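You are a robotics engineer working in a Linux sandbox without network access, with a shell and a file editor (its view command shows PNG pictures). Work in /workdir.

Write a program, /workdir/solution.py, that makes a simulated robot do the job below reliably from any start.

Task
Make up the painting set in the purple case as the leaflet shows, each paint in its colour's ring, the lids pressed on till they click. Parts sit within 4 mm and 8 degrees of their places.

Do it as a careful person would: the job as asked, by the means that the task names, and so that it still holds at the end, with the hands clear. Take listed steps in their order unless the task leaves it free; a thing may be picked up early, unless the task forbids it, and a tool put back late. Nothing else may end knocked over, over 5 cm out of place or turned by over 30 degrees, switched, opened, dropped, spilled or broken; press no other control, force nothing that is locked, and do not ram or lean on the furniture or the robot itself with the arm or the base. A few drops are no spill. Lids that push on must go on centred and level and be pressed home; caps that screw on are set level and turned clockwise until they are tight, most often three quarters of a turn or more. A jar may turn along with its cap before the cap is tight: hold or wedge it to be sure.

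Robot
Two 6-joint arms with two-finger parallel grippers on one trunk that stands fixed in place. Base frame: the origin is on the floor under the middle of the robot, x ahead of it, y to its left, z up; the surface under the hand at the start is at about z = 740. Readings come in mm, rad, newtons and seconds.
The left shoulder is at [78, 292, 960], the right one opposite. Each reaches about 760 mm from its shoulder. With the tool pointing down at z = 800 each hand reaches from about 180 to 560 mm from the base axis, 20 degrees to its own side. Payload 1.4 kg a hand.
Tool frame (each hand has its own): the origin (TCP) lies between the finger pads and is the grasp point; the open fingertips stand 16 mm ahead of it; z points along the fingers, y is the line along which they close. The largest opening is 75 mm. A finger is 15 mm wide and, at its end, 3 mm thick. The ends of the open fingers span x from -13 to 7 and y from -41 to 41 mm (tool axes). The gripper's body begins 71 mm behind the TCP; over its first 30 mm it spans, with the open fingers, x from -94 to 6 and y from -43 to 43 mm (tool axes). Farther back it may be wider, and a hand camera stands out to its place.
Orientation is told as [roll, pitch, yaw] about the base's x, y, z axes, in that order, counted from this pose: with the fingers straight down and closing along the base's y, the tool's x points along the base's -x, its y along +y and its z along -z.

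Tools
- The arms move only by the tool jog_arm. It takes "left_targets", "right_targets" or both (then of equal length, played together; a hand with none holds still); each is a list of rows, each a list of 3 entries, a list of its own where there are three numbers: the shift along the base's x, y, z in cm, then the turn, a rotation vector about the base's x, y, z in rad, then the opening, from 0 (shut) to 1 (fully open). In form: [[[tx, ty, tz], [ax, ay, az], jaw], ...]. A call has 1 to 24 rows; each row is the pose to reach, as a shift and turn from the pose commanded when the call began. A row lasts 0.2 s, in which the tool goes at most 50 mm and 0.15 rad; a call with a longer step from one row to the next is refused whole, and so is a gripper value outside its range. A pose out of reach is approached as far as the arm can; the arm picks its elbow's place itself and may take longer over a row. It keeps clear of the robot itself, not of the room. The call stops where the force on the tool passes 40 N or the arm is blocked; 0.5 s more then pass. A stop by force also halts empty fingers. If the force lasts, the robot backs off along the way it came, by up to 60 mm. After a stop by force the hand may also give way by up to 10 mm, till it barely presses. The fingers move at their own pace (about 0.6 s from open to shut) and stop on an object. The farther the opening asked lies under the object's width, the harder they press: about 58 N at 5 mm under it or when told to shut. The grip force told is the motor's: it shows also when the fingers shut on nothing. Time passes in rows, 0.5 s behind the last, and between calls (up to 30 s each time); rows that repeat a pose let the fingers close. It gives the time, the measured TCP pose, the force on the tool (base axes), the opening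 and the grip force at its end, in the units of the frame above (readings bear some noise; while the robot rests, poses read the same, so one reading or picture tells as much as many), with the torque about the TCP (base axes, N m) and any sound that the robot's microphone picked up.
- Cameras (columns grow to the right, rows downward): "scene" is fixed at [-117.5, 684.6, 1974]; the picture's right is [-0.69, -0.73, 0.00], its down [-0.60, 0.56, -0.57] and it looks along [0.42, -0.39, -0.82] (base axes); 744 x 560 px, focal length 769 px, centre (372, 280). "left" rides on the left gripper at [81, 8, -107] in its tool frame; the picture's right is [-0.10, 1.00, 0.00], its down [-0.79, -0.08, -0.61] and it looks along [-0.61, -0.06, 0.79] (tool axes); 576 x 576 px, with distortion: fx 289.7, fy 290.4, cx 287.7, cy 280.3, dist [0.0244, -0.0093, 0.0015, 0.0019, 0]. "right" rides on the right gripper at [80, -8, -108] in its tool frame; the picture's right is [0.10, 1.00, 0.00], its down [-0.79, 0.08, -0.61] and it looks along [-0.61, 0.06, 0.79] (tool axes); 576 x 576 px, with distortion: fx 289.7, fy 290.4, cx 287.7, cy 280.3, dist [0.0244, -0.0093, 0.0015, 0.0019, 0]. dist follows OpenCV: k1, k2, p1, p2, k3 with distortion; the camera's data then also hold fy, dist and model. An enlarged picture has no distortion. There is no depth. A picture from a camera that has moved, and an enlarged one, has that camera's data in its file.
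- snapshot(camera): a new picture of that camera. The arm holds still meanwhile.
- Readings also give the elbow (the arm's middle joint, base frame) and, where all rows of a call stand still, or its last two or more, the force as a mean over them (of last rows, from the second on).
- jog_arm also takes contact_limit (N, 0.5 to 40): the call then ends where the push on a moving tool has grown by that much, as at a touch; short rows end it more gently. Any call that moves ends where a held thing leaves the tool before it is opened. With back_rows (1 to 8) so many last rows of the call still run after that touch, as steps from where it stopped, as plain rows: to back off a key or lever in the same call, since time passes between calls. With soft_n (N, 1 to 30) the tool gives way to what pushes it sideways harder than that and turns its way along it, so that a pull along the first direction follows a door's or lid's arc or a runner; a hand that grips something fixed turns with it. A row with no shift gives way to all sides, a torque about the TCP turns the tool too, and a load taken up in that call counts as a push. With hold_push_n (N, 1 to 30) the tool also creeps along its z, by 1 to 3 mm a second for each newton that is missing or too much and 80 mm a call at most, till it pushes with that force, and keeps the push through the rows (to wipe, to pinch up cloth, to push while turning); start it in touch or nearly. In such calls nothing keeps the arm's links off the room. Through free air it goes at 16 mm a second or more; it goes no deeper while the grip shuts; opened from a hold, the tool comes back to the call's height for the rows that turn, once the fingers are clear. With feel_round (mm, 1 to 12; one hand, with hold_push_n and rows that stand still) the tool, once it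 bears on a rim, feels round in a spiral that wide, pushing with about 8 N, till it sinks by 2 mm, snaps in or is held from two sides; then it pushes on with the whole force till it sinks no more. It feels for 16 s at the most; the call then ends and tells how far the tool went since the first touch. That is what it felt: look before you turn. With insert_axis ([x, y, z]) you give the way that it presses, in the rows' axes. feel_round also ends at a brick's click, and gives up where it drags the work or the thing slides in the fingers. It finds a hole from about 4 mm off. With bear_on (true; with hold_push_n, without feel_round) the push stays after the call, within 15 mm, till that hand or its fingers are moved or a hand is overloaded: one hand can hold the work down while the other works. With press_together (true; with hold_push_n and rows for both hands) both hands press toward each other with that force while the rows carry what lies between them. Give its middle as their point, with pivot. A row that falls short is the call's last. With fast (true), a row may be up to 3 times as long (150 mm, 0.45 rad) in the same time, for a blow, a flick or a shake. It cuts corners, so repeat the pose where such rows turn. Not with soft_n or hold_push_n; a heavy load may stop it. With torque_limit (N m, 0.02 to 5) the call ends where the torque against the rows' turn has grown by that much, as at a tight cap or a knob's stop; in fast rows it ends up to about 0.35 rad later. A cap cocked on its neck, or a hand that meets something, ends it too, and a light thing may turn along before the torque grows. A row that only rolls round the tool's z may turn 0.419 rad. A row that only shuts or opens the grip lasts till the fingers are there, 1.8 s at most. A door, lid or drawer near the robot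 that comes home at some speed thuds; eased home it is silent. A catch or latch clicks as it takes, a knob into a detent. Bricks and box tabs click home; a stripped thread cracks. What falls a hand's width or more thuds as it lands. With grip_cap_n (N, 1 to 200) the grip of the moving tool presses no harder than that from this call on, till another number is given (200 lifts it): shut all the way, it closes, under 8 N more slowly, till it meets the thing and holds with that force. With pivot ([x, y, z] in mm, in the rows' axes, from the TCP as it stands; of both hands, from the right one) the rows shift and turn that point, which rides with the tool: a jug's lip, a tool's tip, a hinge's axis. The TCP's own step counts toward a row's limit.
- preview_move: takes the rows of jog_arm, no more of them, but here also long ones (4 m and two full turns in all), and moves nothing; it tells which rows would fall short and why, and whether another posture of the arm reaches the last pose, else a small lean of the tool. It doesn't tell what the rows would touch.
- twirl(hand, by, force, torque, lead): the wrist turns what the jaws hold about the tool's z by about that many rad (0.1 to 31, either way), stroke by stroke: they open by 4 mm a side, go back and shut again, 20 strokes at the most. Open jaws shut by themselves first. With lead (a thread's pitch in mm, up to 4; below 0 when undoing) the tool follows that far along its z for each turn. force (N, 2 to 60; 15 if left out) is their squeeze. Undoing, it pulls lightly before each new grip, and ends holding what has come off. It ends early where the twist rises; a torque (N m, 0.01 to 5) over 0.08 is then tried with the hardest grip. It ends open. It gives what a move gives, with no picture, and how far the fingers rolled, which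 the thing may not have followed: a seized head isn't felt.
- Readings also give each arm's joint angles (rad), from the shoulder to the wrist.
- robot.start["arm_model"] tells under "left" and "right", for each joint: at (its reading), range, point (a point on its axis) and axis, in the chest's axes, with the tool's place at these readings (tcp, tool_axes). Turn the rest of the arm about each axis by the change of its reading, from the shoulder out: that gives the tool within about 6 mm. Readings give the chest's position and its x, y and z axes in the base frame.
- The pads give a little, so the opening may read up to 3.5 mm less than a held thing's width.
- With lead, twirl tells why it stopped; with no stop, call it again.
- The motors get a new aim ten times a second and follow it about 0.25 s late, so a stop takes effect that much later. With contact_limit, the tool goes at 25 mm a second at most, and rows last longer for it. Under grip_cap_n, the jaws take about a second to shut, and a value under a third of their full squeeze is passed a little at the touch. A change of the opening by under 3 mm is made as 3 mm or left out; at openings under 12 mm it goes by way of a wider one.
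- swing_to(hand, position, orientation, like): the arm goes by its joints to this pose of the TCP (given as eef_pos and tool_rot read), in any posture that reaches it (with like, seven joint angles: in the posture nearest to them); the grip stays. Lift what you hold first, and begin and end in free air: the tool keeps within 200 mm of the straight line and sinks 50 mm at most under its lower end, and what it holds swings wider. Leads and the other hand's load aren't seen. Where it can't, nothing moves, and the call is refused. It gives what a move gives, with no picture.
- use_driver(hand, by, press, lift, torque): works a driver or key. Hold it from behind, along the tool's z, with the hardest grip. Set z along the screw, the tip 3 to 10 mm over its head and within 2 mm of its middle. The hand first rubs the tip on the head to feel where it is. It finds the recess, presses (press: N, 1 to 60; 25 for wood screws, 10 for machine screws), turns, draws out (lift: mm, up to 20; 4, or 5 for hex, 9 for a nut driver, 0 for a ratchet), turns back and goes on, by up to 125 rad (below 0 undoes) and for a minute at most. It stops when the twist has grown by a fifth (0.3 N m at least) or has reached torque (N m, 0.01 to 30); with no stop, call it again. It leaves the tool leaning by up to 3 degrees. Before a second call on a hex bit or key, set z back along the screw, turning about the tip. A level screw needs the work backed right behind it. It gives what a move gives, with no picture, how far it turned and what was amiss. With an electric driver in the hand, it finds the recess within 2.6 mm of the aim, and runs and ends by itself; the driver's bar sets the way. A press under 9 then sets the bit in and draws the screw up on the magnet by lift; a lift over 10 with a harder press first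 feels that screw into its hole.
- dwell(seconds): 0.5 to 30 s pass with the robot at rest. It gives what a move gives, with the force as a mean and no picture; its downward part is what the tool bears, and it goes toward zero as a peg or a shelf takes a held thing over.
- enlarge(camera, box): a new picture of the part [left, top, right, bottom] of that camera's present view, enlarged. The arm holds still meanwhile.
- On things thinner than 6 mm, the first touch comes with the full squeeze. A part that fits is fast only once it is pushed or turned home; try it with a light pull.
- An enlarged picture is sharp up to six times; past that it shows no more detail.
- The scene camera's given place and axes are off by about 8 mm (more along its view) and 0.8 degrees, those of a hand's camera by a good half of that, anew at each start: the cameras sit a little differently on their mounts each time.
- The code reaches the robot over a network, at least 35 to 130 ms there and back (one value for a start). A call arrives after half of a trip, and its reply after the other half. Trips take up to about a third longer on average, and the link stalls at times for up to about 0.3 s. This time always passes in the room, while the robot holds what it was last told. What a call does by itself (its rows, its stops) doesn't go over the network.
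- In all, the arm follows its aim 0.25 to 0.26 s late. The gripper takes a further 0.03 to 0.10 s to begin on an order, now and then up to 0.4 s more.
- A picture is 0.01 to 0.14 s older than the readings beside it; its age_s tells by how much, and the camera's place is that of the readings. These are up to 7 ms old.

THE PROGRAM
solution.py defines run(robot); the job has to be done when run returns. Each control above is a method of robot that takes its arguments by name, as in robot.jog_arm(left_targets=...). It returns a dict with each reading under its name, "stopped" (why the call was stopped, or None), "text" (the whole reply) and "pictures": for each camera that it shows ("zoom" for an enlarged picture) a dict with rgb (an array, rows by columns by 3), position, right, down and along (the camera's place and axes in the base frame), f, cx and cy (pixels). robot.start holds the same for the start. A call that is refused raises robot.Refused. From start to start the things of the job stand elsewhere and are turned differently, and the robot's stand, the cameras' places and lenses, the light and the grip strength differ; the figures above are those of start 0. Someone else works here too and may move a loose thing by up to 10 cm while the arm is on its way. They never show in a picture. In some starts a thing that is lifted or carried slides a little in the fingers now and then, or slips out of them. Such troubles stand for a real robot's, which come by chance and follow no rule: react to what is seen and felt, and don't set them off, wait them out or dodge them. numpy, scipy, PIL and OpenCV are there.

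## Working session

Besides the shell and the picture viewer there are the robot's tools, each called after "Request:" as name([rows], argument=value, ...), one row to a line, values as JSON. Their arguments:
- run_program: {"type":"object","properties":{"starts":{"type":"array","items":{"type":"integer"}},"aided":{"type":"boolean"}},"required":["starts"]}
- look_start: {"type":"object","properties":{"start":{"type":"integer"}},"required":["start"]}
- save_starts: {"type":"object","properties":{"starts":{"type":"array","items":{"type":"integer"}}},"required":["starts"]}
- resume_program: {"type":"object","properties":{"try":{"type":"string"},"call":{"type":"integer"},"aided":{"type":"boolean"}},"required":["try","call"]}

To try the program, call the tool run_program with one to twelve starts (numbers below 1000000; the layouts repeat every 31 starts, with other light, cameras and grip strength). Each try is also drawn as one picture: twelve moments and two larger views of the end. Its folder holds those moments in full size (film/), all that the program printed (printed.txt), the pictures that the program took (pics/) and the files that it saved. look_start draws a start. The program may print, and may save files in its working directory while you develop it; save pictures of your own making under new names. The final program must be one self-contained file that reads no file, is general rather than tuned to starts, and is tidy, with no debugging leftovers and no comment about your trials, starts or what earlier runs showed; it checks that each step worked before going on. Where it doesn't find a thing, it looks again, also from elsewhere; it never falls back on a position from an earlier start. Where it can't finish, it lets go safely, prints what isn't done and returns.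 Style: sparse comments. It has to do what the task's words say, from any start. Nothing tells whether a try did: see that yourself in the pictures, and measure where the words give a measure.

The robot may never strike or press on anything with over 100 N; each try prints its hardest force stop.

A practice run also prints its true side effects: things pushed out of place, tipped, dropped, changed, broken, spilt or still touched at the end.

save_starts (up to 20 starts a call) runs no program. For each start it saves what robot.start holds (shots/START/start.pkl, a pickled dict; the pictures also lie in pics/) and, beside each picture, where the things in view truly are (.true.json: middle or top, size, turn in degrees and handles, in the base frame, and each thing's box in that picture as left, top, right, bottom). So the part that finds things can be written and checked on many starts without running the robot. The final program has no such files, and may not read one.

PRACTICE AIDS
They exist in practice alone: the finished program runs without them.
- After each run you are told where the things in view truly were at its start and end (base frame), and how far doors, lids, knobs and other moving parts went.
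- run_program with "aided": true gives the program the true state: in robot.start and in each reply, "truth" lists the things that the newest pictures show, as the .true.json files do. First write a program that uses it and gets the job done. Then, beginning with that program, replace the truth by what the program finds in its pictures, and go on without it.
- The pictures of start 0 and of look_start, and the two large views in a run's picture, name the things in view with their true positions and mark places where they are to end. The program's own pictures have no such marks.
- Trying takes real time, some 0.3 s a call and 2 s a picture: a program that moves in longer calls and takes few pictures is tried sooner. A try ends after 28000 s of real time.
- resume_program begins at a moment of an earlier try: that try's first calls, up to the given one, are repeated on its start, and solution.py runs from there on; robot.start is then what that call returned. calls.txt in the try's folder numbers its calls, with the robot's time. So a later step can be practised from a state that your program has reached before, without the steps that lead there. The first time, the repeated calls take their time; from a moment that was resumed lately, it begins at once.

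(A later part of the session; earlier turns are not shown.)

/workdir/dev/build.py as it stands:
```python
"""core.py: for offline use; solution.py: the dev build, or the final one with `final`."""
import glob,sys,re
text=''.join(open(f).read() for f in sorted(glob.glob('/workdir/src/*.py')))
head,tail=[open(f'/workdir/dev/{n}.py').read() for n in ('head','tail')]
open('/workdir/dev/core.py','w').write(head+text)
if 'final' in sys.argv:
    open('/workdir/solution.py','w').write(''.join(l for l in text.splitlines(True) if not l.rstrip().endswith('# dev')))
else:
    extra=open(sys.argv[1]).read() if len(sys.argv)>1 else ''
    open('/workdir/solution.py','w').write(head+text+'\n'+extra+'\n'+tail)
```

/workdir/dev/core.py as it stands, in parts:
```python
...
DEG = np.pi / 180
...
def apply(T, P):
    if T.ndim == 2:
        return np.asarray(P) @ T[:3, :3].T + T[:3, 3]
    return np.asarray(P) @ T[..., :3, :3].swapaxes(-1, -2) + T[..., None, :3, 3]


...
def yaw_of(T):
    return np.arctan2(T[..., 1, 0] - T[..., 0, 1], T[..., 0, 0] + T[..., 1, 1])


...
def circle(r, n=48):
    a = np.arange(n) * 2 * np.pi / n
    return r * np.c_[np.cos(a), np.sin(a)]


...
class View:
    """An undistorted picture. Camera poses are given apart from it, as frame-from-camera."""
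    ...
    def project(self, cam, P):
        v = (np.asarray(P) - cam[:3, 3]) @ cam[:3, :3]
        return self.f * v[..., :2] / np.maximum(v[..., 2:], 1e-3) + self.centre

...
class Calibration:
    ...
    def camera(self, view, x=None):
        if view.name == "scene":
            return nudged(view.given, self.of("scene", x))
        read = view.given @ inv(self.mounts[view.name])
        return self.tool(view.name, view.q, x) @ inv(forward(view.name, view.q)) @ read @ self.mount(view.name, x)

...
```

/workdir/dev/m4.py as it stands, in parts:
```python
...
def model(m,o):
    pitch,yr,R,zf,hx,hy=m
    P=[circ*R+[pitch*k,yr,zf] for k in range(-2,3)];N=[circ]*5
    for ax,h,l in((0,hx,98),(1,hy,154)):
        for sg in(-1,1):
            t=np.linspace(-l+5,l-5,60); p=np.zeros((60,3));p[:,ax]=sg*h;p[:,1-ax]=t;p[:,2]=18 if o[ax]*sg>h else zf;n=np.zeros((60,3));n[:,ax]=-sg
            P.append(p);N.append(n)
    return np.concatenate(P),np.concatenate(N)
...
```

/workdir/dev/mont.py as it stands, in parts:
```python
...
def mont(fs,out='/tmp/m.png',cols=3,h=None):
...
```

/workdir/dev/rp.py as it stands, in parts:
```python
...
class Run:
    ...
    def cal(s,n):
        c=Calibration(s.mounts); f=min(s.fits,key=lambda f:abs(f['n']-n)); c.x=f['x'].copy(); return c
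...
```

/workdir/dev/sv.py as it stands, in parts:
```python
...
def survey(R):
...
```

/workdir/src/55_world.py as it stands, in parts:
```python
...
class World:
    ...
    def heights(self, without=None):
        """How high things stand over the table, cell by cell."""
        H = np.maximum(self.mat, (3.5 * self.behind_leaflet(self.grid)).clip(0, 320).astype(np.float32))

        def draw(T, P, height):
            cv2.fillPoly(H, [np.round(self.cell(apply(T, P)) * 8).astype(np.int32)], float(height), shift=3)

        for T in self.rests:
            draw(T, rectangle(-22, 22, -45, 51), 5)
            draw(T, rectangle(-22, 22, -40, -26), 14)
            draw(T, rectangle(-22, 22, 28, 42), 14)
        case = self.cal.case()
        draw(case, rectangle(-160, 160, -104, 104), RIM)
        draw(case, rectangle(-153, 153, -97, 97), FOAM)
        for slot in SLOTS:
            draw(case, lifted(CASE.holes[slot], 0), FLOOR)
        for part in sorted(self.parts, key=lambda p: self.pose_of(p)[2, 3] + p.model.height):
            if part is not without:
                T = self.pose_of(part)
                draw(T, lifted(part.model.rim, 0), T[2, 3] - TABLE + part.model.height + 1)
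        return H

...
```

```bash
cd /workdir; cat > dev/lf.py <<'EOF'
from sv import *
core.note=lambda *a:None
ims=[]
for name in ('023_start13','023_start5'):
    R=Run(name); world,T=survey(R); print(name,world.leaflet[:3,3],yaw_of(world.leaflet)/DEG,[(p.model.name,((p.xy-world.leaflet[:2,3])@world.leaflet[:2,:2]).round()) for p in world.parts if p.range>660])
    n=[n for n in sorted(R.L) if R.L[n]['call']=='enlarge' and R.L[n]['kw']['camera']=='scene'][0]
    v=View(pic(R.L[n]),'scene'); cam=world.cal.camera(v); im=cv2.resize(v.rgb,None,fx=3,fy=3,interpolation=cv2.INTER_CUBIC)
    for y in (-225,-200,200,225):
        for P in ([0,y,0],[30,y,105],[80,y,280]):
            u=v.project(cam,apply(world.leaflet,np.array(P,float)))*3+1; cv2.circle(im,tuple(u.round().astype(int)),3,(255,0,0) if abs(y)>210 else (0,0,255),-1)
    c=(v.project(cam,world.leaflet[:3,3]+[0,0,60])*3).astype(int); ims.append(im[max(c[1]-380,0):c[1]+380,max(c[0]-420,0):c[0]+420])
mont(ims,cols=2,h=700)
EOF
cd dev; python3 lf.py
```

```text
023_start13 [732.  84. 740.] 0.0 [('red', array([  38., -254.]))]
023_start5 [784.  52. 740.] -2.0 [('butterfly', array([-63., -62.])), ('daisy', array([-73., 289.])), ('red', array([  24., -395.]))]
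```

View /tmp/m.png

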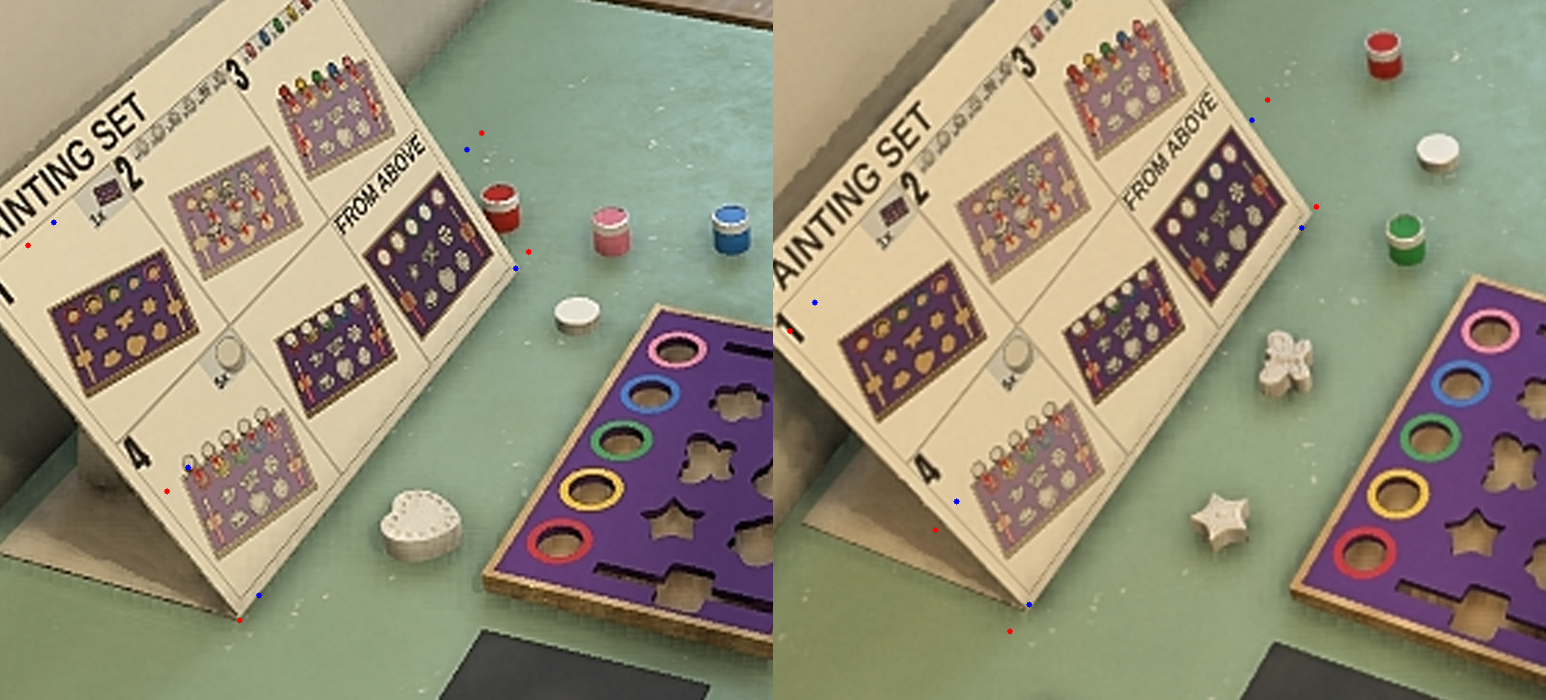

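```bash
cd /workdir; sed -i 's/(3.5 \* self.behind_leaflet/(1.8 * self.behind_leaflet/' src/55_world.py; python3 dev/build.py; BX=-10 python3 dev/q1.py 13
```

```text
13 L 5 red:r63(10)Dr55tl19
```

Request:
run_program(starts=[0,5,7,13,16,17,10,4,19,26,28,23], aided=true)

```text
start 0: the program ran to its end; ended at 729 s after 396 calls; force stops 0; side effects: none; picture: runs/024_start0/film.png
truly, at the start (base frame, mm): painting set case middle [519.0, 75.0, 749.0], turned -90.0 degrees; chunky plaster star middle [751.0, 430.0, 749.0], turned -16.0 degrees; chunky plaster butterfly middle [330.0, -10.0, 749.0], turned 98.0 degrees; chunky plaster daisy middle [692.0, 288.0, 749.0], turned 69.0 degrees; chunky plaster frog middle [669.0, 529.0, 749.0], turned -77.0 degrees; chunky plaster heart middle [681.0, 101.0, 749.0], turned -42.0 degrees; chunky plaster paw middle [469.0, 499.0, 752.0], turned 176.0 degrees; red paint pot middle [381.0, -142.0, 755.0], turned 10.0 degrees; yellow paint pot middle [419.0, -233.0, 755.0], turned 163.0 degrees; green paint pot middle [623.0, -226.0, 755.0], turned -80.0 degrees; blue paint pot middle [711.0, 18.0, 755.0], turned 70.0 degrees; pink paint pot middle [689.0, -152.0, 755.0], turned -175.0 degrees; chunky paint brush middle [356.0, 398.0, 757.0], turned -174.0 degrees; chunky paint brush middle [400.0, 403.0, 757.0], turned -174.0 degrees; paint pot lid middle [373.0, 76.0, 746.0], turned -158.0 degrees; paint pot lid middle [365.0, -302.0, 746.0], turned -96.0 degrees
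truly, at the end (base frame, mm): painting set case middle [524.0, 72.0, 749.0], turned -90.0 degrees; chunky plaster star middle [528.0, 142.0, 757.0], turned -18.0 degrees; chunky plaster butterfly middle [525.0, 73.0, 757.0], turned -91.0 degrees; chunky plaster daisy middle [527.0, 3.0, 757.0], turned 30.0 degrees; chunky plaster frog middle [466.0, 140.0, 757.0], turned -90.0 degrees; chunky plaster heart middle [462.0, 70.0, 757.0], turned -91.0 degrees; chunky plaster paw middle [465.0, 4.0, 757.0], turned -90.0 degrees; red paint pot middle [593.0, 183.0, 763.0], turned 61.0 degrees; yellow paint pot middle [593.0, 127.0, 763.0], turned 139.0 degrees; green paint pot middle [593.0, 72.0, 763.0], turned -39.0 degrees; blue paint pot middle [592.0, 16.0, 763.0], turned 69.0 degrees; pink paint pot middle [592.0, -40.0, 763.0], turned 154.0 degrees; chunky paint brush middle [495.0, -57.0, 753.0], turned -90.0 degrees; chunky paint brush middle [496.0, 200.0, 753.0], turned 90.0 degrees; paint pot lid middle [593.0, 127.0, 775.0], turned 172.0 degrees; paint pot lid middle [592.0, 16.0, 775.0], turned -107.0 degrees
star: the fingers missed it
[61] SETBACK star the fingers missed it
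star: stopped in row 5 (left hand): the held thing left the tool; the commanded pose is now the measured one
[86] SETBACK star stopped in row 5 (left hand): 
The set is made up.
[395] clock 728.70

start 5: the program ran to its end; ended at 982 s after 508 calls; force stops 0; side effects: none; picture: runs/024_start5/film.png
truly, at the start (base frame, mm): painting set case middle [519.0, 25.0, 749.0], turned -90.0 degrees; chunky plaster star middle [697.0, 148.0, 749.0], turned 8.0 degrees; chunky plaster butterfly middle [720.0, -3.0, 749.0], turned -83.0 degrees; chunky plaster daisy middle [724.0, 348.0, 749.0], turned 131.0 degrees; chunky plaster frog middle [458.0, 440.0, 752.0], turned -9.0 degrees; chunky plaster heart middle [574.0, 537.0, 749.0], turned -57.0 degrees; chunky plaster paw middle [386.0, 490.0, 749.0], turned 159.0 degrees; red paint pot middle [796.0, -340.0, 755.0], turned 179.0 degrees; yellow paint pot middle [385.0, -300.0, 755.0], turned 122.0 degrees; green paint pot middle [688.0, -151.0, 755.0], turned 40.0 degrees; blue paint pot middle [374.0, -74.0, 755.0], turned 49.0 degrees; pink paint pot middle [507.0, -361.0, 755.0], turned -142.0 degrees; chunky paint brush middle [363.0, 284.0, 757.0], turned -180.0 degrees; chunky paint brush middle [407.0, 284.0, 757.0], turned -180.0 degrees; paint pot lid middle [709.0, -257.0, 746.0], turned -147.0 degrees; paint pot lid middle [360.0, -10.0, 746.0], turned 99.0 degrees
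truly, at the end (base frame, mm): painting set case middle [536.0, 32.0, 749.0], turned -90.0 degrees; chunky plaster star middle [539.0, 101.0, 757.0], turned -17.0 degrees; chunky plaster butterfly middle [538.0, 34.0, 757.0], turned -90.0 degrees; chunky plaster daisy middle [540.0, -37.0, 757.0], turned 91.0 degrees; chunky plaster frog middle [475.0, 100.0, 757.0], turned -90.0 degrees; chunky plaster heart middle [474.0, 30.0, 757.0], turned -89.0 degrees; chunky plaster paw middle [478.0, -37.0, 757.0], turned -90.0 degrees; red paint pot middle [603.0, 144.0, 763.0], turned -34.0 degrees; yellow paint pot middle [604.0, 88.0, 763.0], turned 122.0 degrees; green paint pot middle [604.0, 33.0, 763.0], turned 43.0 degrees; blue paint pot middle [604.0, -23.0, 763.0], turned 64.0 degrees; pink paint pot middle [605.0, -79.0, 763.0], turned -122.0 degrees; chunky paint brush middle [508.0, -97.0, 753.0], turned -90.0 degrees; chunky paint brush middle [506.0, 160.0, 753.0], turned -90.0 degrees; paint pot lid middle [604.0, 33.0, 775.0], turned -114.0 degrees; paint pot lid middle [604.0, 88.0, 775.0], turned 60.0 degrees
butterfly: it does not go home
[124] SETBACK butterfly it does not go home
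daisy: stopped in row 2 (left hand): the held thing left the tool; the commanded pose is now the measured one
[149] SETBACK daisy stopped in row 2 (left hand): 
green: it is not where it was
[305] SETBACK green it is not where it was
The set is made up.
[508] clock 981.80

start 7: the program ran to its end; ended at 894 s after 464 calls; force stops 0; side effects: none; picture: runs/024_start7/film.png
truly, at the start (base frame, mm): painting set case middle [576.0, -14.0, 749.0], turned -85.0 degrees; chunky plaster star middle [401.0, 178.0, 749.0], turned -177.0 degrees; chunky plaster butterfly middle [346.0, 98.0, 749.0], turned 30.0 degrees; chunky plaster daisy middle [610.0, 291.0, 749.0], turned 86.0 degrees; chunky plaster frog middle [619.0, 217.0, 749.0], turned -75.0 degrees; chunky plaster heart middle [668.0, 372.0, 749.0], turned 123.0 degrees; chunky plaster paw middle [346.0, 457.0, 749.0], turned 58.0 degrees; red paint pot middle [780.0, -381.0, 755.0], turned -146.0 degrees; yellow paint pot middle [311.0, 21.0, 755.0], turned 46.0 degrees; green paint pot middle [420.0, -272.0, 755.0], turned -104.0 degrees; blue paint pot middle [567.0, -239.0, 755.0], turned -25.0 degrees; pink paint pot middle [410.0, -176.0, 755.0], turned -106.0 degrees; chunky paint brush middle [306.0, 334.0, 757.0], turned -176.0 degrees; chunky paint brush middle [350.0, 337.0, 757.0], turned -176.0 degrees; paint pot lid middle [329.0, -102.0, 746.0], turned -67.0 degrees; paint pot lid middle [596.0, -320.0, 746.0], turned -154.0 degrees
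truly, at the end (base frame, mm): painting set case middle [584.0, -10.0, 749.0], turned -86.0 degrees; chunky plaster star middle [583.0, 56.0, 757.0], turned -158.0 degrees; chunky plaster butterfly middle [585.0, -9.0, 757.0], turned -87.0 degrees; chunky plaster daisy middle [591.0, -79.0, 757.0], turned 34.0 degrees; chunky plaster frog middle [520.0, 52.0, 757.0], turned -86.0 degrees; chunky plaster heart middle [521.0, -15.0, 757.0], turned -85.0 degrees; chunky plaster paw middle [529.0, -82.0, 757.0], turned -88.0 degrees; red paint pot middle [644.0, 105.0, 763.0], turned -43.0 degrees; yellow paint pot middle [648.0, 50.0, 763.0], turned 123.0 degrees; green paint pot middle [652.0, -5.0, 763.0], turned -82.0 degrees; blue paint pot middle [655.0, -62.0, 763.0], turned -19.0 degrees; pink paint pot middle [659.0, -118.0, 763.0], turned -92.0 degrees; chunky paint brush middle [547.0, 115.0, 753.0], turned -86.0 degrees; chunky paint brush middle [564.0, -140.0, 753.0], turned -86.0 degrees; paint pot lid middle [644.0, 105.0, 775.0], turned -134.0 degrees; paint pot lid middle [655.0, -62.0, 775.0], turned -151.0 degrees
heart: it is not where it was
[142] SETBACK heart it is not where it was
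lid: stopped in row 12 (right hand): the arm was blocked; the commanded pose is now the measured one
[372] SETBACK lid stopped in row 12 (right hand)
lid: stopped in row 12 (right hand): the arm was blocked (hand on something outside); the commanded pose is now the measured one
[374] SETBACK lid stopped in row 12 (right hand)
lid: it does not go home
[388] SETBACK lid it does not go home
The set is made up.
[464] clock 893.70

start 13: the program ran to its end; ended at 680 s after 360 calls; force stops 0; side effects: none; picture: runs/024_start13/film.png
truly, at the start (base frame, mm): painting set case middle [488.0, 72.0, 749.0], turned -89.0 degrees; chunky plaster star middle [348.0, 559.0, 749.0], turned 103.0 degrees; chunky plaster butterfly middle [322.0, 164.0, 749.0], turned 140.0 degrees; chunky plaster daisy middle [628.0, 476.0, 749.0], turned -47.0 degrees; chunky plaster frog middle [426.0, 382.0, 752.0], turned 85.0 degrees; chunky plaster heart middle [654.0, 194.0, 749.0], turned -67.0 degrees; chunky plaster paw middle [422.0, 461.0, 752.0], turned -32.0 degrees; red paint pot middle [767.0, -170.0, 755.0], turned 116.0 degrees; yellow paint pot middle [325.0, -108.0, 755.0], turned -64.0 degrees; green paint pot middle [372.0, -160.0, 755.0], turned -5.0 degrees; blue paint pot middle [576.0, -203.0, 755.0], turned 166.0 degrees; pink paint pot middle [668.0, -169.0, 755.0], turned -156.0 degrees; chunky paint brush middle [311.0, 330.0, 757.0], turned -162.0 degrees; chunky paint brush middle [352.0, 344.0, 757.0], turned -162.0 degrees; paint pot lid middle [462.0, -174.0, 746.0], turned 21.0 degrees; paint pot lid middle [653.0, -66.0, 746.0], turned -120.0 degrees
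truly, at the end (base frame, mm): painting set case middle [487.0, 72.0, 749.0], turned -89.0 degrees; chunky plaster star middle [489.0, 142.0, 757.0], turned -17.0 degrees; chunky plaster butterfly middle [488.0, 72.0, 757.0], turned -89.0 degrees; chunky plaster daisy middle [492.0, 3.0, 757.0], turned -149.0 degrees; chunky plaster frog middle [426.0, 138.0, 757.0], turned -90.0 degrees; chunky plaster heart middle [426.0, 68.0, 757.0], turned -89.0 degrees; chunky plaster paw middle [427.0, 2.0, 757.0], turned -89.0 degrees; red paint pot middle [554.0, 184.0, 763.0], turned -4.0 degrees; yellow paint pot middle [555.0, 128.0, 763.0], turned -131.0 degrees; green paint pot middle [556.0, 73.0, 763.0], turned 18.0 degrees; blue paint pot middle [556.0, 17.0, 763.0], turned -163.0 degrees; pink paint pot middle [557.0, -39.0, 763.0], turned 166.0 degrees; chunky paint brush middle [460.0, -57.0, 753.0], turned -89.0 degrees; chunky paint brush middle [457.0, 199.0, 753.0], turned 91.0 degrees; paint pot lid middle [555.0, 128.0, 775.0], turned -18.0 degrees; paint pot lid middle [556.0, 73.0, 775.0], turned -120.0 degrees
The set is made up.
[359] clock 679.90

start 16: the program ran to its end; ended at 644 s after 334 calls; force stops 0; side effects: none; picture: runs/024_start16/film.png
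truly, at the start (base frame, mm): painting set case middle [506.0, -19.0, 749.0], turned -88.0 degrees; chunky plaster star middle [493.0, 223.0, 752.0], turned -159.0 degrees; chunky plaster butterfly middle [672.0, -58.0, 749.0], turned 108.0 degrees; chunky plaster daisy middle [538.0, 390.0, 752.0], turned 102.0 degrees; chunky plaster frog middle [353.0, 91.0, 749.0], turned -60.0 degrees; chunky plaster heart middle [481.0, 299.0, 752.0], turned 18.0 degrees; chunky plaster paw middle [761.0, 247.0, 749.0], turned -40.0 degrees; red paint pot middle [573.0, -350.0, 755.0], turned 111.0 degrees; yellow paint pot middle [353.0, -380.0, 755.0], turned 88.0 degrees; green paint pot middle [683.0, -246.0, 755.0], turned 170.0 degrees; blue paint pot middle [619.0, -449.0, 755.0], turned -101.0 degrees; pink paint pot middle [469.0, -275.0, 755.0], turned 104.0 degrees; chunky paint brush middle [345.0, 285.0, 757.0], turned -171.0 degrees; chunky paint brush middle [388.0, 292.0, 757.0], turned -171.0 degrees; paint pot lid middle [684.0, -180.0, 746.0], turned -6.0 degrees; paint pot lid middle [486.0, -415.0, 746.0], turned -79.0 degrees
truly, at the end (base frame, mm): painting set case middle [506.0, -20.0, 749.0], turned -88.0 degrees; chunky plaster star middle [507.0, 45.0, 757.0], turned -160.0 degrees; chunky plaster butterfly middle [506.0, -19.0, 757.0], turned -88.0 degrees; chunky plaster daisy middle [512.0, -89.0, 757.0], turned 32.0 degrees; chunky plaster frog middle [443.0, 46.0, 757.0], turned -88.0 degrees; chunky plaster heart middle [444.0, -23.0, 757.0], turned -88.0 degrees; chunky plaster paw middle [447.0, -91.0, 757.0], turned -89.0 degrees; red paint pot middle [570.0, 93.0, 763.0], turned 153.0 degrees; yellow paint pot middle [572.0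, 39.0, 763.0], turned 102.0 degrees; green paint pot middle [574.0, -17.0, 763.0], turned 152.0 degrees; blue paint pot middle [575.0, -73.0, 763.0], turned -118.0 degrees; pink paint pot middle [576.0, -130.0, 763.0], turned 88.0 degrees; chunky paint brush middle [481.0, -150.0, 753.0], turned -88.0 degrees; chunky paint brush middle [473.0, 106.0, 753.0], turned -88.0 degrees; paint pot lid middle [572.0, 39.0, 775.0], turned -4.0 degrees; paint pot lid middle [576.0, -130.0, 775.0], turned -86.0 degrees
The set is made up.
[334] clock 644.10

start 17: the program ran to its end; ended at 688 s after 362 calls; force stops 0; side effects: none; picture: runs/024_start17/film.png
truly, at the start (base frame, mm): painting set case middle [531.0, 127.0, 749.0], turned -90.0 degrees; chunky plaster star middle [730.0, 502.0, 749.0], turned 82.0 degrees; chunky plaster butterfly middle [712.0, 282.0, 749.0], turned -121.0 degrees; chunky plaster daisy middle [355.0, 264.0, 749.0], turned -162.0 degrees; chunky plaster frog middle [574.0, 444.0, 752.0], turned 90.0 degrees; chunky plaster heart middle [705.0, 376.0, 749.0], turned 43.0 degrees; chunky plaster paw middle [374.0, 594.0, 749.0], turned -162.0 degrees; red paint pot middle [545.0, -186.0, 755.0], turned 145.0 degrees; yellow paint pot middle [378.0, 48.0, 755.0], turned -124.0 degrees; green paint pot middle [363.0, -200.0, 755.0], turned 156.0 degrees; blue paint pot middle [706.0, 149.0, 755.0], turned -102.0 degrees; pink paint pot middle [758.0, -147.0, 755.0], turned 162.0 degrees; chunky paint brush middle [353.0, 450.0, 757.0], turned -167.0 degrees; chunky paint brush middle [396.0, 460.0, 757.0], turned -167.0 degrees; paint pot lid middle [340.0, 192.0, 746.0], turned -68.0 degrees; paint pot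 lid middle [607.0, -126.0, 746.0], turned 77.0 degrees
truly, at the end (base frame, mm): painting set case middle [530.0, 126.0, 749.0], turned -90.0 degrees; chunky plaster star middle [534.0, 195.0, 757.0], turned -17.0 degrees; chunky plaster butterfly middle [533.0, 127.0, 757.0], turned -90.0 degrees; chunky plaster daisy middle [534.0, 58.0, 757.0], turned 151.0 degrees; chunky plaster frog middle [470.0, 192.0, 757.0], turned -90.0 degrees; chunky plaster heart middle [469.0, 123.0, 757.0], turned -91.0 degrees; chunky plaster paw middle [470.0, 57.0, 757.0], turned -88.0 degrees; red paint pot middle [598.0, 238.0, 763.0], turned 107.0 degrees; yellow paint pot middle [598.0, 183.0, 763.0], turned -152.0 degrees; green paint pot middle [599.0, 126.0, 763.0], turned 178.0 degrees; blue paint pot middle [599.0, 70.0, 763.0], turned -167.0 degrees; pink paint pot middle [600.0, 15.0, 763.0], turned 153.0 degrees; chunky paint brush middle [503.0, -2.0, 753.0], turned -89.0 degrees; chunky paint brush middle [501.0, 254.0, 753.0], turned 90.0 degrees; paint pot lid middle [598.0, 238.0, 775.0], turned -117.0 degrees; paint pot lid middle [600.0, 15.0, 775.0], turned 88.0 degrees
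star: stopped in row 9 (left hand): the held thing left the tool; the commanded pose is now the measured one
[74] SETBACK star stopped in row 9 (left hand): 
butterfly: the fingers missed it
[83] SETBACK butterfly the fingers missed it
The set is made up.
[362] clock 687.70

start 10: the program ran to its end; ended at 1820 s after 926 calls; force stops 0; side effects: ps dots2 on the floor; picture: runs/024_start10/film.png
truly, at the start (base frame, mm): painting set case middle [557.0, 108.0, 749.0], turned -174.0 degrees; chunky plaster star middle [680.0, 600.0, 749.0], turned -80.0 degrees; chunky plaster butterfly middle [487.0, 287.0, 749.0], turned 155.0 degrees; chunky plaster daisy middle [501.0, 628.0, 749.0], turned 35.0 degrees; chunky plaster frog middle [341.0, 112.0, 749.0], turned -99.0 degrees; chunky plaster heart middle [328.0, 306.0, 749.0], turned -163.0 degrees; chunky plaster paw middle [366.0, 570.0, 749.0], turned -18.0 degrees; red paint pot middle [394.0, -254.0, 755.0], turned -148.0 degrees; yellow paint pot middle [590.0, -290.0, 755.0], turned -51.0 degrees; green paint pot middle [476.0, -190.0, 755.0], turned -155.0 degrees; blue paint pot middle [490.0, -128.0, 755.0], turned 24.0 degrees; pink paint pot middle [565.0, -212.0, 755.0], turned -13.0 degrees; chunky paint brush middle [374.0, 436.0, 757.0], turned 170.0 degrees; chunky paint brush middle [417.0, 428.0, 757.0], turned 170.0 degrees; paint pot lid middle [336.0, -52.0, 746.0], turned 89.0 degrees; paint pot lid middle [474.0, -296.0, 746.0], turned 64.0 degrees
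truly, at the end (base frame, mm): painting set case middle [558.0, 108.0, 749.0], turned -174.0 degrees; chunky plaster star middle [627.0, 109.0, 757.0], turned -175.0 degrees; chunky plaster butterfly middle [561.0, 106.0, 757.0], turned -174.0 degrees; chunky plaster daisy middle [491.0, 97.0, 757.0], turned -174.0 degrees; chunky plaster frog middle [620.0, 174.0, 757.0], turned -178.0 degrees; chunky plaster heart middle [105.0, 371.0, 9.0], turned 167.0 degrees; chunky plaster paw middle [485.0, 160.0, 757.0], turned -176.0 degrees; red paint pot middle [391.0, -241.0, 755.0], turned -145.0 degrees; yellow paint pot middle [621.0, 46.0, 763.0], turned -31.0 degrees; green paint pot middle [565.0, 41.0, 763.0], turned -136.0 degrees; blue paint pot middle [510.0, 35.0, 763.0], turned 65.0 degrees; pink paint pot middle [454.0, 30.0, 763.0], turned -176.0 degrees; chunky paint brush middle [428.0, 123.0, 753.0], turned -174.0 degrees; chunky paint brush middle [683.0, 149.0, 753.0], turned -174.0 degrees; paint pot lid middle [454.0, 30.0, 775.0], turned -124.0 degrees; paint pot lid middle [510.0, 35.0, 775.0], turned 60.0 degrees
star: it does not show in its place
[103] SETBACK star it does not show in its place
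daisy: it is not where it was
[109] SETBACK daisy it is not where it was
heart: stopped in row 5 (left hand): the held thing left the tool; the commanded pose is now the measured one
[151] SETBACK heart stopped in row 5 (left hand): 
heart: it was not found
[211] SETBACK heart it was not found
star: it does not go home
[246] SETBACK star it does not go home
star: the fingers missed it
[280] SETBACK star the fingers missed it
heart: it was not found
[350] SETBACK heart it was not found
star: the fingers missed it
[360] SETBACK star the fingers missed it
red: it does not go home
[482] SETBACK red it does not go home
red: it does not go home
[541] SETBACK red it does not go home
red: it does not go home
[600] SETBACK red it does not go home
red: it does not go home
[685] SETBACK red it does not go home
red: it does not go home
[744] SETBACK red it does not go home
red: it does not go home
[803] SETBACK red it does not go home
lid: it does not go home
[890] SETBACK lid it does not go home
Not done: heart, red, lid
[925] clock 1819.70

start 4: the program ran to its end; ended at 740 s after 393 calls; force stops 0; side effects: none; picture: runs/024_start4/film.png
truly, at the start (base frame, mm): painting set case middle [531.0, 75.0, 749.0], turned -92.0 degrees; chunky plaster star middle [596.0, 575.0, 749.0], turned 2.0 degrees; chunky plaster butterfly middle [729.0, 412.0, 749.0], turned 43.0 degrees; chunky plaster daisy middle [483.0, 547.0, 749.0], turned -4.0 degrees; chunky plaster frog middle [696.0, 324.0, 749.0], turned -116.0 degrees; chunky plaster heart middle [489.0, 372.0, 752.0], turned 106.0 degrees; chunky plaster paw middle [537.0, 468.0, 752.0], turned 14.0 degrees; red paint pot middle [718.0, 120.0, 755.0], turned -160.0 degrees; yellow paint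 pot middle [381.0, -121.0, 755.0], turned 91.0 degrees; green paint pot middle [707.0, -78.0, 755.0], turned 162.0 degrees; blue paint pot middle [379.0, -342.0, 755.0], turned 143.0 degrees; pink paint pot middle [426.0, -243.0, 755.0], turned 120.0 degrees; chunky paint brush middle [366.0, 358.0, 757.0], turned 173.0 degrees; chunky paint brush middle [410.0, 353.0, 757.0], turned 173.0 degrees; paint pot lid middle [708.0, -255.0, 746.0], turned -46.0 degrees; paint pot lid middle [663.0, -347.0, 746.0], turned -161.0 degrees
truly, at the end (base frame, mm): painting set case middle [534.0, 77.0, 749.0], turned -92.0 degrees; chunky plaster star middle [542.0, 144.0, 757.0], turned -92.0 degrees; chunky plaster butterfly middle [536.0, 77.0, 757.0], turned -92.0 degrees; chunky plaster daisy middle [534.0, 9.0, 757.0], turned 29.0 degrees; chunky plaster frog middle [476.0, 147.0, 757.0], turned -90.0 degrees; chunky plaster heart middle [472.0, 76.0, 757.0], turned -92.0 degrees; chunky plaster paw middle [472.0, 12.0, 757.0], turned -92.0 degrees; red paint pot middle [606.0, 186.0, 763.0], turned 137.0 degrees; yellow paint pot middle [604.0, 131.0, 763.0], turned 26.0 degrees; green paint pot middle [602.0, 75.0, 763.0], turned 151.0 degrees; blue paint pot middle [600.0, 19.0, 763.0], turned 149.0 degrees; pink paint pot middle [598.0, -37.0, 763.0], turned 149.0 degrees; chunky paint brush middle [510.0, 206.0, 753.0], turned 88.0 degrees; chunky paint brush middle [501.0, -50.0, 753.0], turned -92.0 degrees; paint pot lid middle [602.0, 75.0, 775.0], turned -29.0 degrees; paint pot lid middle [600.0, 19.0, 775.0], turned -135.0 degrees
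frog: the fingers missed it
[137] SETBACK frog the fingers missed it
brush: it is not where it was
[179] SETBACK brush it is not where it was
lid: stopped in row 12 (right hand): the arm was blocked; the commanded pose is now the measured one
[330] SETBACK lid stopped in row 12 (right hand)
lid: stopped in row 12 (right hand): the arm was blocked; the commanded pose is now the measured one
[387] SETBACK lid stopped in row 12 (right hand)
The set is made up.
[393] clock 740.10

start 19: the program ran to its end; ended at 795 s after 426 calls; force stops 0; side effects: none; picture: runs/024_start19/film.png
truly, at the start (base frame, mm): painting set case middle [506.0, -85.0, 749.0], turned -78.0 degrees; chunky plaster star middle [402.0, 324.0, 752.0], turned 69.0 degrees; chunky plaster butterfly middle [570.0, 144.0, 749.0], turned 170.0 degrees; chunky plaster daisy middle [496.0, 246.0, 752.0], turned -17.0 degrees; chunky plaster frog middle [412.0, 430.0, 749.0], turned -150.0 degrees; chunky plaster heart middle [296.0, 30.0, 749.0], turned 124.0 degrees; chunky plaster paw middle [639.0, 314.0, 749.0], turned -2.0 degrees; red paint pot middle [637.0, -366.0, 755.0], turned -148.0 degrees; yellow paint pot middle [575.0, -329.0, 755.0], turned 47.0 degrees; green paint pot middle [305.0, -222.0, 755.0], turned 55.0 degrees; blue paint pot middle [250.0, -366.0, 755.0], turned -88.0 degrees; pink paint pot middle [463.0, -475.0, 755.0], turned 18.0 degrees; chunky paint brush middle [250.0, 242.0, 757.0], turned -177.0 degrees; chunky paint brush middle [294.0, 244.0, 757.0], turned -177.0 degrees; paint pot lid middle [412.0, -346.0, 746.0], turned 0.0 degrees; paint pot lid middle [512.0, -304.0, 746.0], turned 84.0 degrees
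truly, at the end (base frame, mm): painting set case middle [505.0, -84.0, 749.0], turned -78.0 degrees; chunky plaster star middle [492.0, -17.0, 757.0], turned 66.0 degrees; chunky plaster butterfly middle [507.0, -83.0, 757.0], turned -78.0 degrees; chunky plaster daisy middle [523.0, -151.0, 757.0], turned -78.0 degrees; chunky plaster frog middle [432.0, -31.0, 757.0], turned -77.0 degrees; chunky plaster heart middle [445.0, -97.0, 757.0], turned -78.0 degrees; chunky plaster paw middle [461.0, -164.0, 757.0], turned -78.0 degrees; red paint pot middle [548.0, 40.0, 763.0], turned -145.0 degrees; yellow paint pot middle [559.0, -15.0, 763.0], turned 52.0 degrees; green paint pot middle [571.0, -69.0, 763.0], turned -52.0 degrees; blue paint pot middle [584.0, -124.0, 763.0], turned 163.0 degrees; pink paint pot middle [595.0, -179.0, 763.0], turned 0.0 degrees; chunky paint brush middle [504.0, -215.0, 753.0], turned 102.0 degrees; chunky paint brush middle [451.0, 35.0, 753.0], turned -78.0 degrees; paint pot lid middle [559.0, -15.0, 775.0], turned 2.0 degrees; paint pot lid middle [571.0, -69.0, 775.0], turned 66.0 degrees
star: stopped in row 17 (left hand): the held thing left the tool; the commanded pose is now the measured one
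[145] SETBACK star stopped in row 17 (left hand):
star: stopped in row 18 (left hand): the held thing left the tool; the commanded pose is now the measured one
[173] SETBACK star stopped in row 18 (left hand):
star: it is not where it was
[190] SETBACK star it is not where it was
The set is made up.
[426] clock 794.80

start 26: the program ran to its end; ended at 814 s after 389 calls; force stops 0; side effects: none; picture: runs/024_start26/film.png
truly, at the start (base frame, mm): painting set case middle [369.0, -75.0, 749.0], turned -90.0 degrees; chunky plaster star middle [214.0, 33.0, 749.0], turned -19.0 degrees; chunky plaster butterfly middle [452.0, 213.0, 752.0], turned 29.0 degrees; chunky plaster daisy middle [190.0, 135.0, 749.0], turned -163.0 degrees; chunky plaster frog middle [438.0, 396.0, 749.0], turned 110.0 degrees; chunky plaster heart middle [553.0, 121.0, 749.0], turned 101.0 degrees; chunky plaster paw middle [269.0, 140.0, 749.0], turned 94.0 degrees; red paint pot middle [332.0, -403.0, 755.0], turned 107.0 degrees; yellow paint pot middle [481.0, -336.0, 755.0], turned 88.0 degrees; green paint pot middle [244.0, -377.0, 755.0], turned 150.0 degrees; blue paint pot middle [493.0, -430.0, 755.0], turned 162.0 degrees; pink paint pot middle [340.0, -312.0, 755.0], turned -59.0 degrees; chunky paint brush middle [218.0, 287.0, 757.0], turned 173.0 degrees; chunky paint brush middle [261.0, 281.0, 757.0], turned 173.0 degrees; paint pot lid middle [442.0, -550.0, 746.0], turned -115.0 degrees; paint pot lid middle [535.0, -248.0, 746.0], turned 34.0 degrees
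truly, at the end (base frame, mm): painting set case middle [369.0, -75.0, 749.0], turned -90.0 degrees; chunky plaster star middle [373.0, -8.0, 757.0], turned -162.0 degrees; chunky plaster butterfly middle [371.0, -73.0, 757.0], turned -90.0 degrees; chunky plaster daisy middle [373.0, -143.0, 757.0], turned 30.0 degrees; chunky plaster frog middle [309.0, -6.0, 757.0], turned -90.0 degrees; chunky plaster heart middle [308.0, -75.0, 757.0], turned -90.0 degrees; chunky plaster paw middle [309.0, -143.0, 757.0], turned -89.0 degrees; red paint pot middle [436.0, 37.0, 763.0], turned 42.0 degrees; yellow paint pot middle [437.0, -18.0, 763.0], turned 19.0 degrees; green paint pot middle [436.0, -75.0, 763.0], turned 159.0 degrees; blue paint pot middle [437.0, -130.0, 763.0], turned 84.0 degrees; pink paint pot middle [437.0, -187.0, 763.0], turned -148.0 degrees; chunky paint brush middle [218.0, 287.0, 757.0], turned 173.0 degrees; chunky paint brush middle [341.0, 54.0, 753.0], turned 90.0 degrees; paint pot lid middle [436.0, 37.0, 775.0], turned -174.0 degrees; paint pot lid middle [437.0, -130.0, 775.0], turned -94.0 degrees
brush: there is no way to take it
[143] SETBACK brush there is no way to take it
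brush: there is no way to take it
[175] SETBACK brush there is no way to take it
brush: there is no way to take it
[189] SETBACK brush there is no way to take it
brush: there is no way to take it
[203] SETBACK brush there is no way to take it
brush: there is no way to take it
[213] SETBACK brush there is no way to take it
brush: there is no way to take it
[220] SETBACK brush there is no way to take it
lid: it is not where it was
[326] SETBACK lid it is not where it was
Not done: brush
[389] clock 813.90

start 28: the program ran to its end; ended at 896 s after 419 calls; force stops 0; side effects: none; picture: runs/024_start28/film.png
truly, at the start (base frame, mm): painting set case middle [358.0, 130.0, 749.0], turned -91.0 degrees; chunky plaster star middle [483.0, 601.0, 749.0], turned -14.0 degrees; chunky plaster butterfly middle [202.0, 220.0, 749.0], turned -48.0 degrees; chunky plaster daisy middle [551.0, 412.0, 749.0], turned -2.0 degrees; chunky plaster frog middle [414.0, 525.0, 752.0], turned 153.0 degrees; chunky plaster heart middle [474.0, 388.0, 751.0], turned 27.0 degrees; chunky plaster paw middle [584.0, 524.0, 749.0], turned -3.0 degrees; red paint pot middle [199.0, 89.0, 755.0], turned -140.0 degrees; yellow paint pot middle [536.0, -13.0, 755.0], turned -131.0 degrees; green paint pot middle [204.0, -307.0, 755.0], turned -125.0 degrees; blue paint pot middle [332.0, -340.0, 755.0], turned 103.0 degrees; pink paint pot middle [498.0, -94.0, 755.0], turned -17.0 degrees; chunky paint brush middle [231.0, 404.0, 757.0], turned 177.0 degrees; chunky paint brush middle [275.0, 401.0, 757.0], turned 177.0 degrees; paint pot lid middle [556.0, 156.0, 746.0], turned -121.0 degrees; paint pot lid middle [324.0, -179.0, 746.0], turned 21.0 degrees
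truly, at the end (base frame, mm): painting set case middle [357.0, 130.0, 749.0], turned -91.0 degrees; chunky plaster star middle [362.0, 200.0, 757.0], turned -19.0 degrees; chunky plaster butterfly middle [358.0, 132.0, 757.0], turned -91.0 degrees; chunky plaster daisy middle [359.0, 62.0, 757.0], turned -91.0 degrees; chunky plaster frog middle [297.0, 198.0, 757.0], turned -90.0 degrees; chunky plaster heart middle [294.0, 129.0, 757.0], turned -91.0 degrees; chunky plaster paw middle [296.0, 63.0, 757.0], turned -91.0 degrees; red paint pot middle [427.0, 242.0, 763.0], turned 129.0 degrees; yellow paint pot middle [426.0, 186.0, 763.0], turned 139.0 degrees; green paint pot middle [204.0, -307.0, 755.0], turned -125.0 degrees; blue paint pot middle [425.0, 73.0, 763.0], turned -112.0 degrees; pink paint pot middle [425.0, 17.0, 763.0], turned -59.0 degrees; chunky paint brush middle [330.0, 259.0, 753.0], turned 89.0 degrees; chunky paint brush middle [327.0, 3.0, 753.0], turned 89.0 degrees; paint pot lid middle [556.0, 156.0, 746.0], turned -121.0 degrees; paint pot lid middle [425.0, 73.0, 775.0], turned 171.0 degrees
green: it was not found
[104] SETBACK green it was not found
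green: it was not found
[348] SETBACK green it was not found
Not done: green, lid
[419] clock 896.20

start 23: the program ran to its end; ended at 782 s after 413 calls; force stops 0; side effects: none; picture: runs/024_start23/film.png
truly, at the start (base frame, mm): painting set case middle [519.0, -75.0, 749.0], turned -90.0 degrees; chunky plaster star middle [680.0, 413.0, 749.0], turned -164.0 degrees; chunky plaster butterfly middle [362.0, -130.0, 749.0], turned 52.0 degrees; chunky plaster daisy middle [701.0, 117.0, 749.0], turned -179.0 degrees; chunky plaster frog middle [452.0, 417.0, 749.0], turned 141.0 degrees; chunky plaster heart middle [700.0, 195.0, 749.0], turned -74.0 degrees; chunky plaster paw middle [552.0, 185.0, 752.0], turned 95.0 degrees; red paint pot middle [671.0, -99.0, 755.0], turned -18.0 degrees; yellow paint pot middle [371.0, -541.0, 755.0], turned 180.0 degrees; green paint pot middle [699.0, -276.0, 755.0], turned 135.0 degrees; blue paint pot middle [701.0, -18.0, 755.0], turned -9.0 degrees; pink paint pot middle [458.0, -301.0, 755.0], turned 43.0 degrees; chunky paint brush middle [345.0, 185.0, 757.0], turned 172.0 degrees; chunky paint brush middle [388.0, 179.0, 757.0], turned 172.0 degrees; paint pot lid middle [644.0, -477.0, 746.0], turned 27.0 degrees; paint pot lid middle [677.0, -345.0, 746.0], turned 91.0 degrees
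truly, at the end (base frame, mm): painting set case middle [518.0, -76.0, 749.0], turned -90.0 degrees; chunky plaster star middle [520.0, -10.0, 757.0], turned 126.0 degrees; chunky plaster butterfly middle [520.0, -74.0, 757.0], turned -90.0 degrees; chunky plaster daisy middle [521.0, -145.0, 757.0], turned 150.0 degrees; chunky plaster frog middle [459.0, -7.0, 757.0], turned -90.0 degrees; chunky plaster heart middle [457.0, -78.0, 757.0], turned -90.0 degrees; chunky plaster paw middle [457.0, -144.0, 757.0], turned -89.0 degrees; red paint pot middle [587.0, 36.0, 763.0], turned -26.0 degrees; yellow paint pot middle [587.0, -20.0, 763.0], turned -172.0 degrees; green paint pot middle [586.0, -76.0, 763.0], turned 103.0 degrees; blue paint pot middle [586.0, -133.0, 763.0], turned -22.0 degrees; pink paint pot middle [586.0, -188.0, 763.0], turned 54.0 degrees; chunky paint brush middle [490.0, 52.0, 753.0], turned -90.0 degrees; chunky paint brush middle [489.0, -204.0, 753.0], turned -90.0 degrees; paint pot lid middle [587.0, -20.0, 775.0], turned 56.0 degrees; paint pot lid middle [587.0, 36.0, 775.0], turned 112.0 degrees
star: the fingers missed it
[83] SETBACK star the fingers missed it
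star: stopped in row 2 (left hand): the held thing left the tool; the commanded pose is now the measured one
[96] SETBACK star stopped in row 2 (left hand): 
star: it does not go home
[132] SETBACK star it does not go home
butterfly: it is not where it was
[178] SETBACK butterfly it is not where it was
The set is made up.
[413] clock 781.60
```

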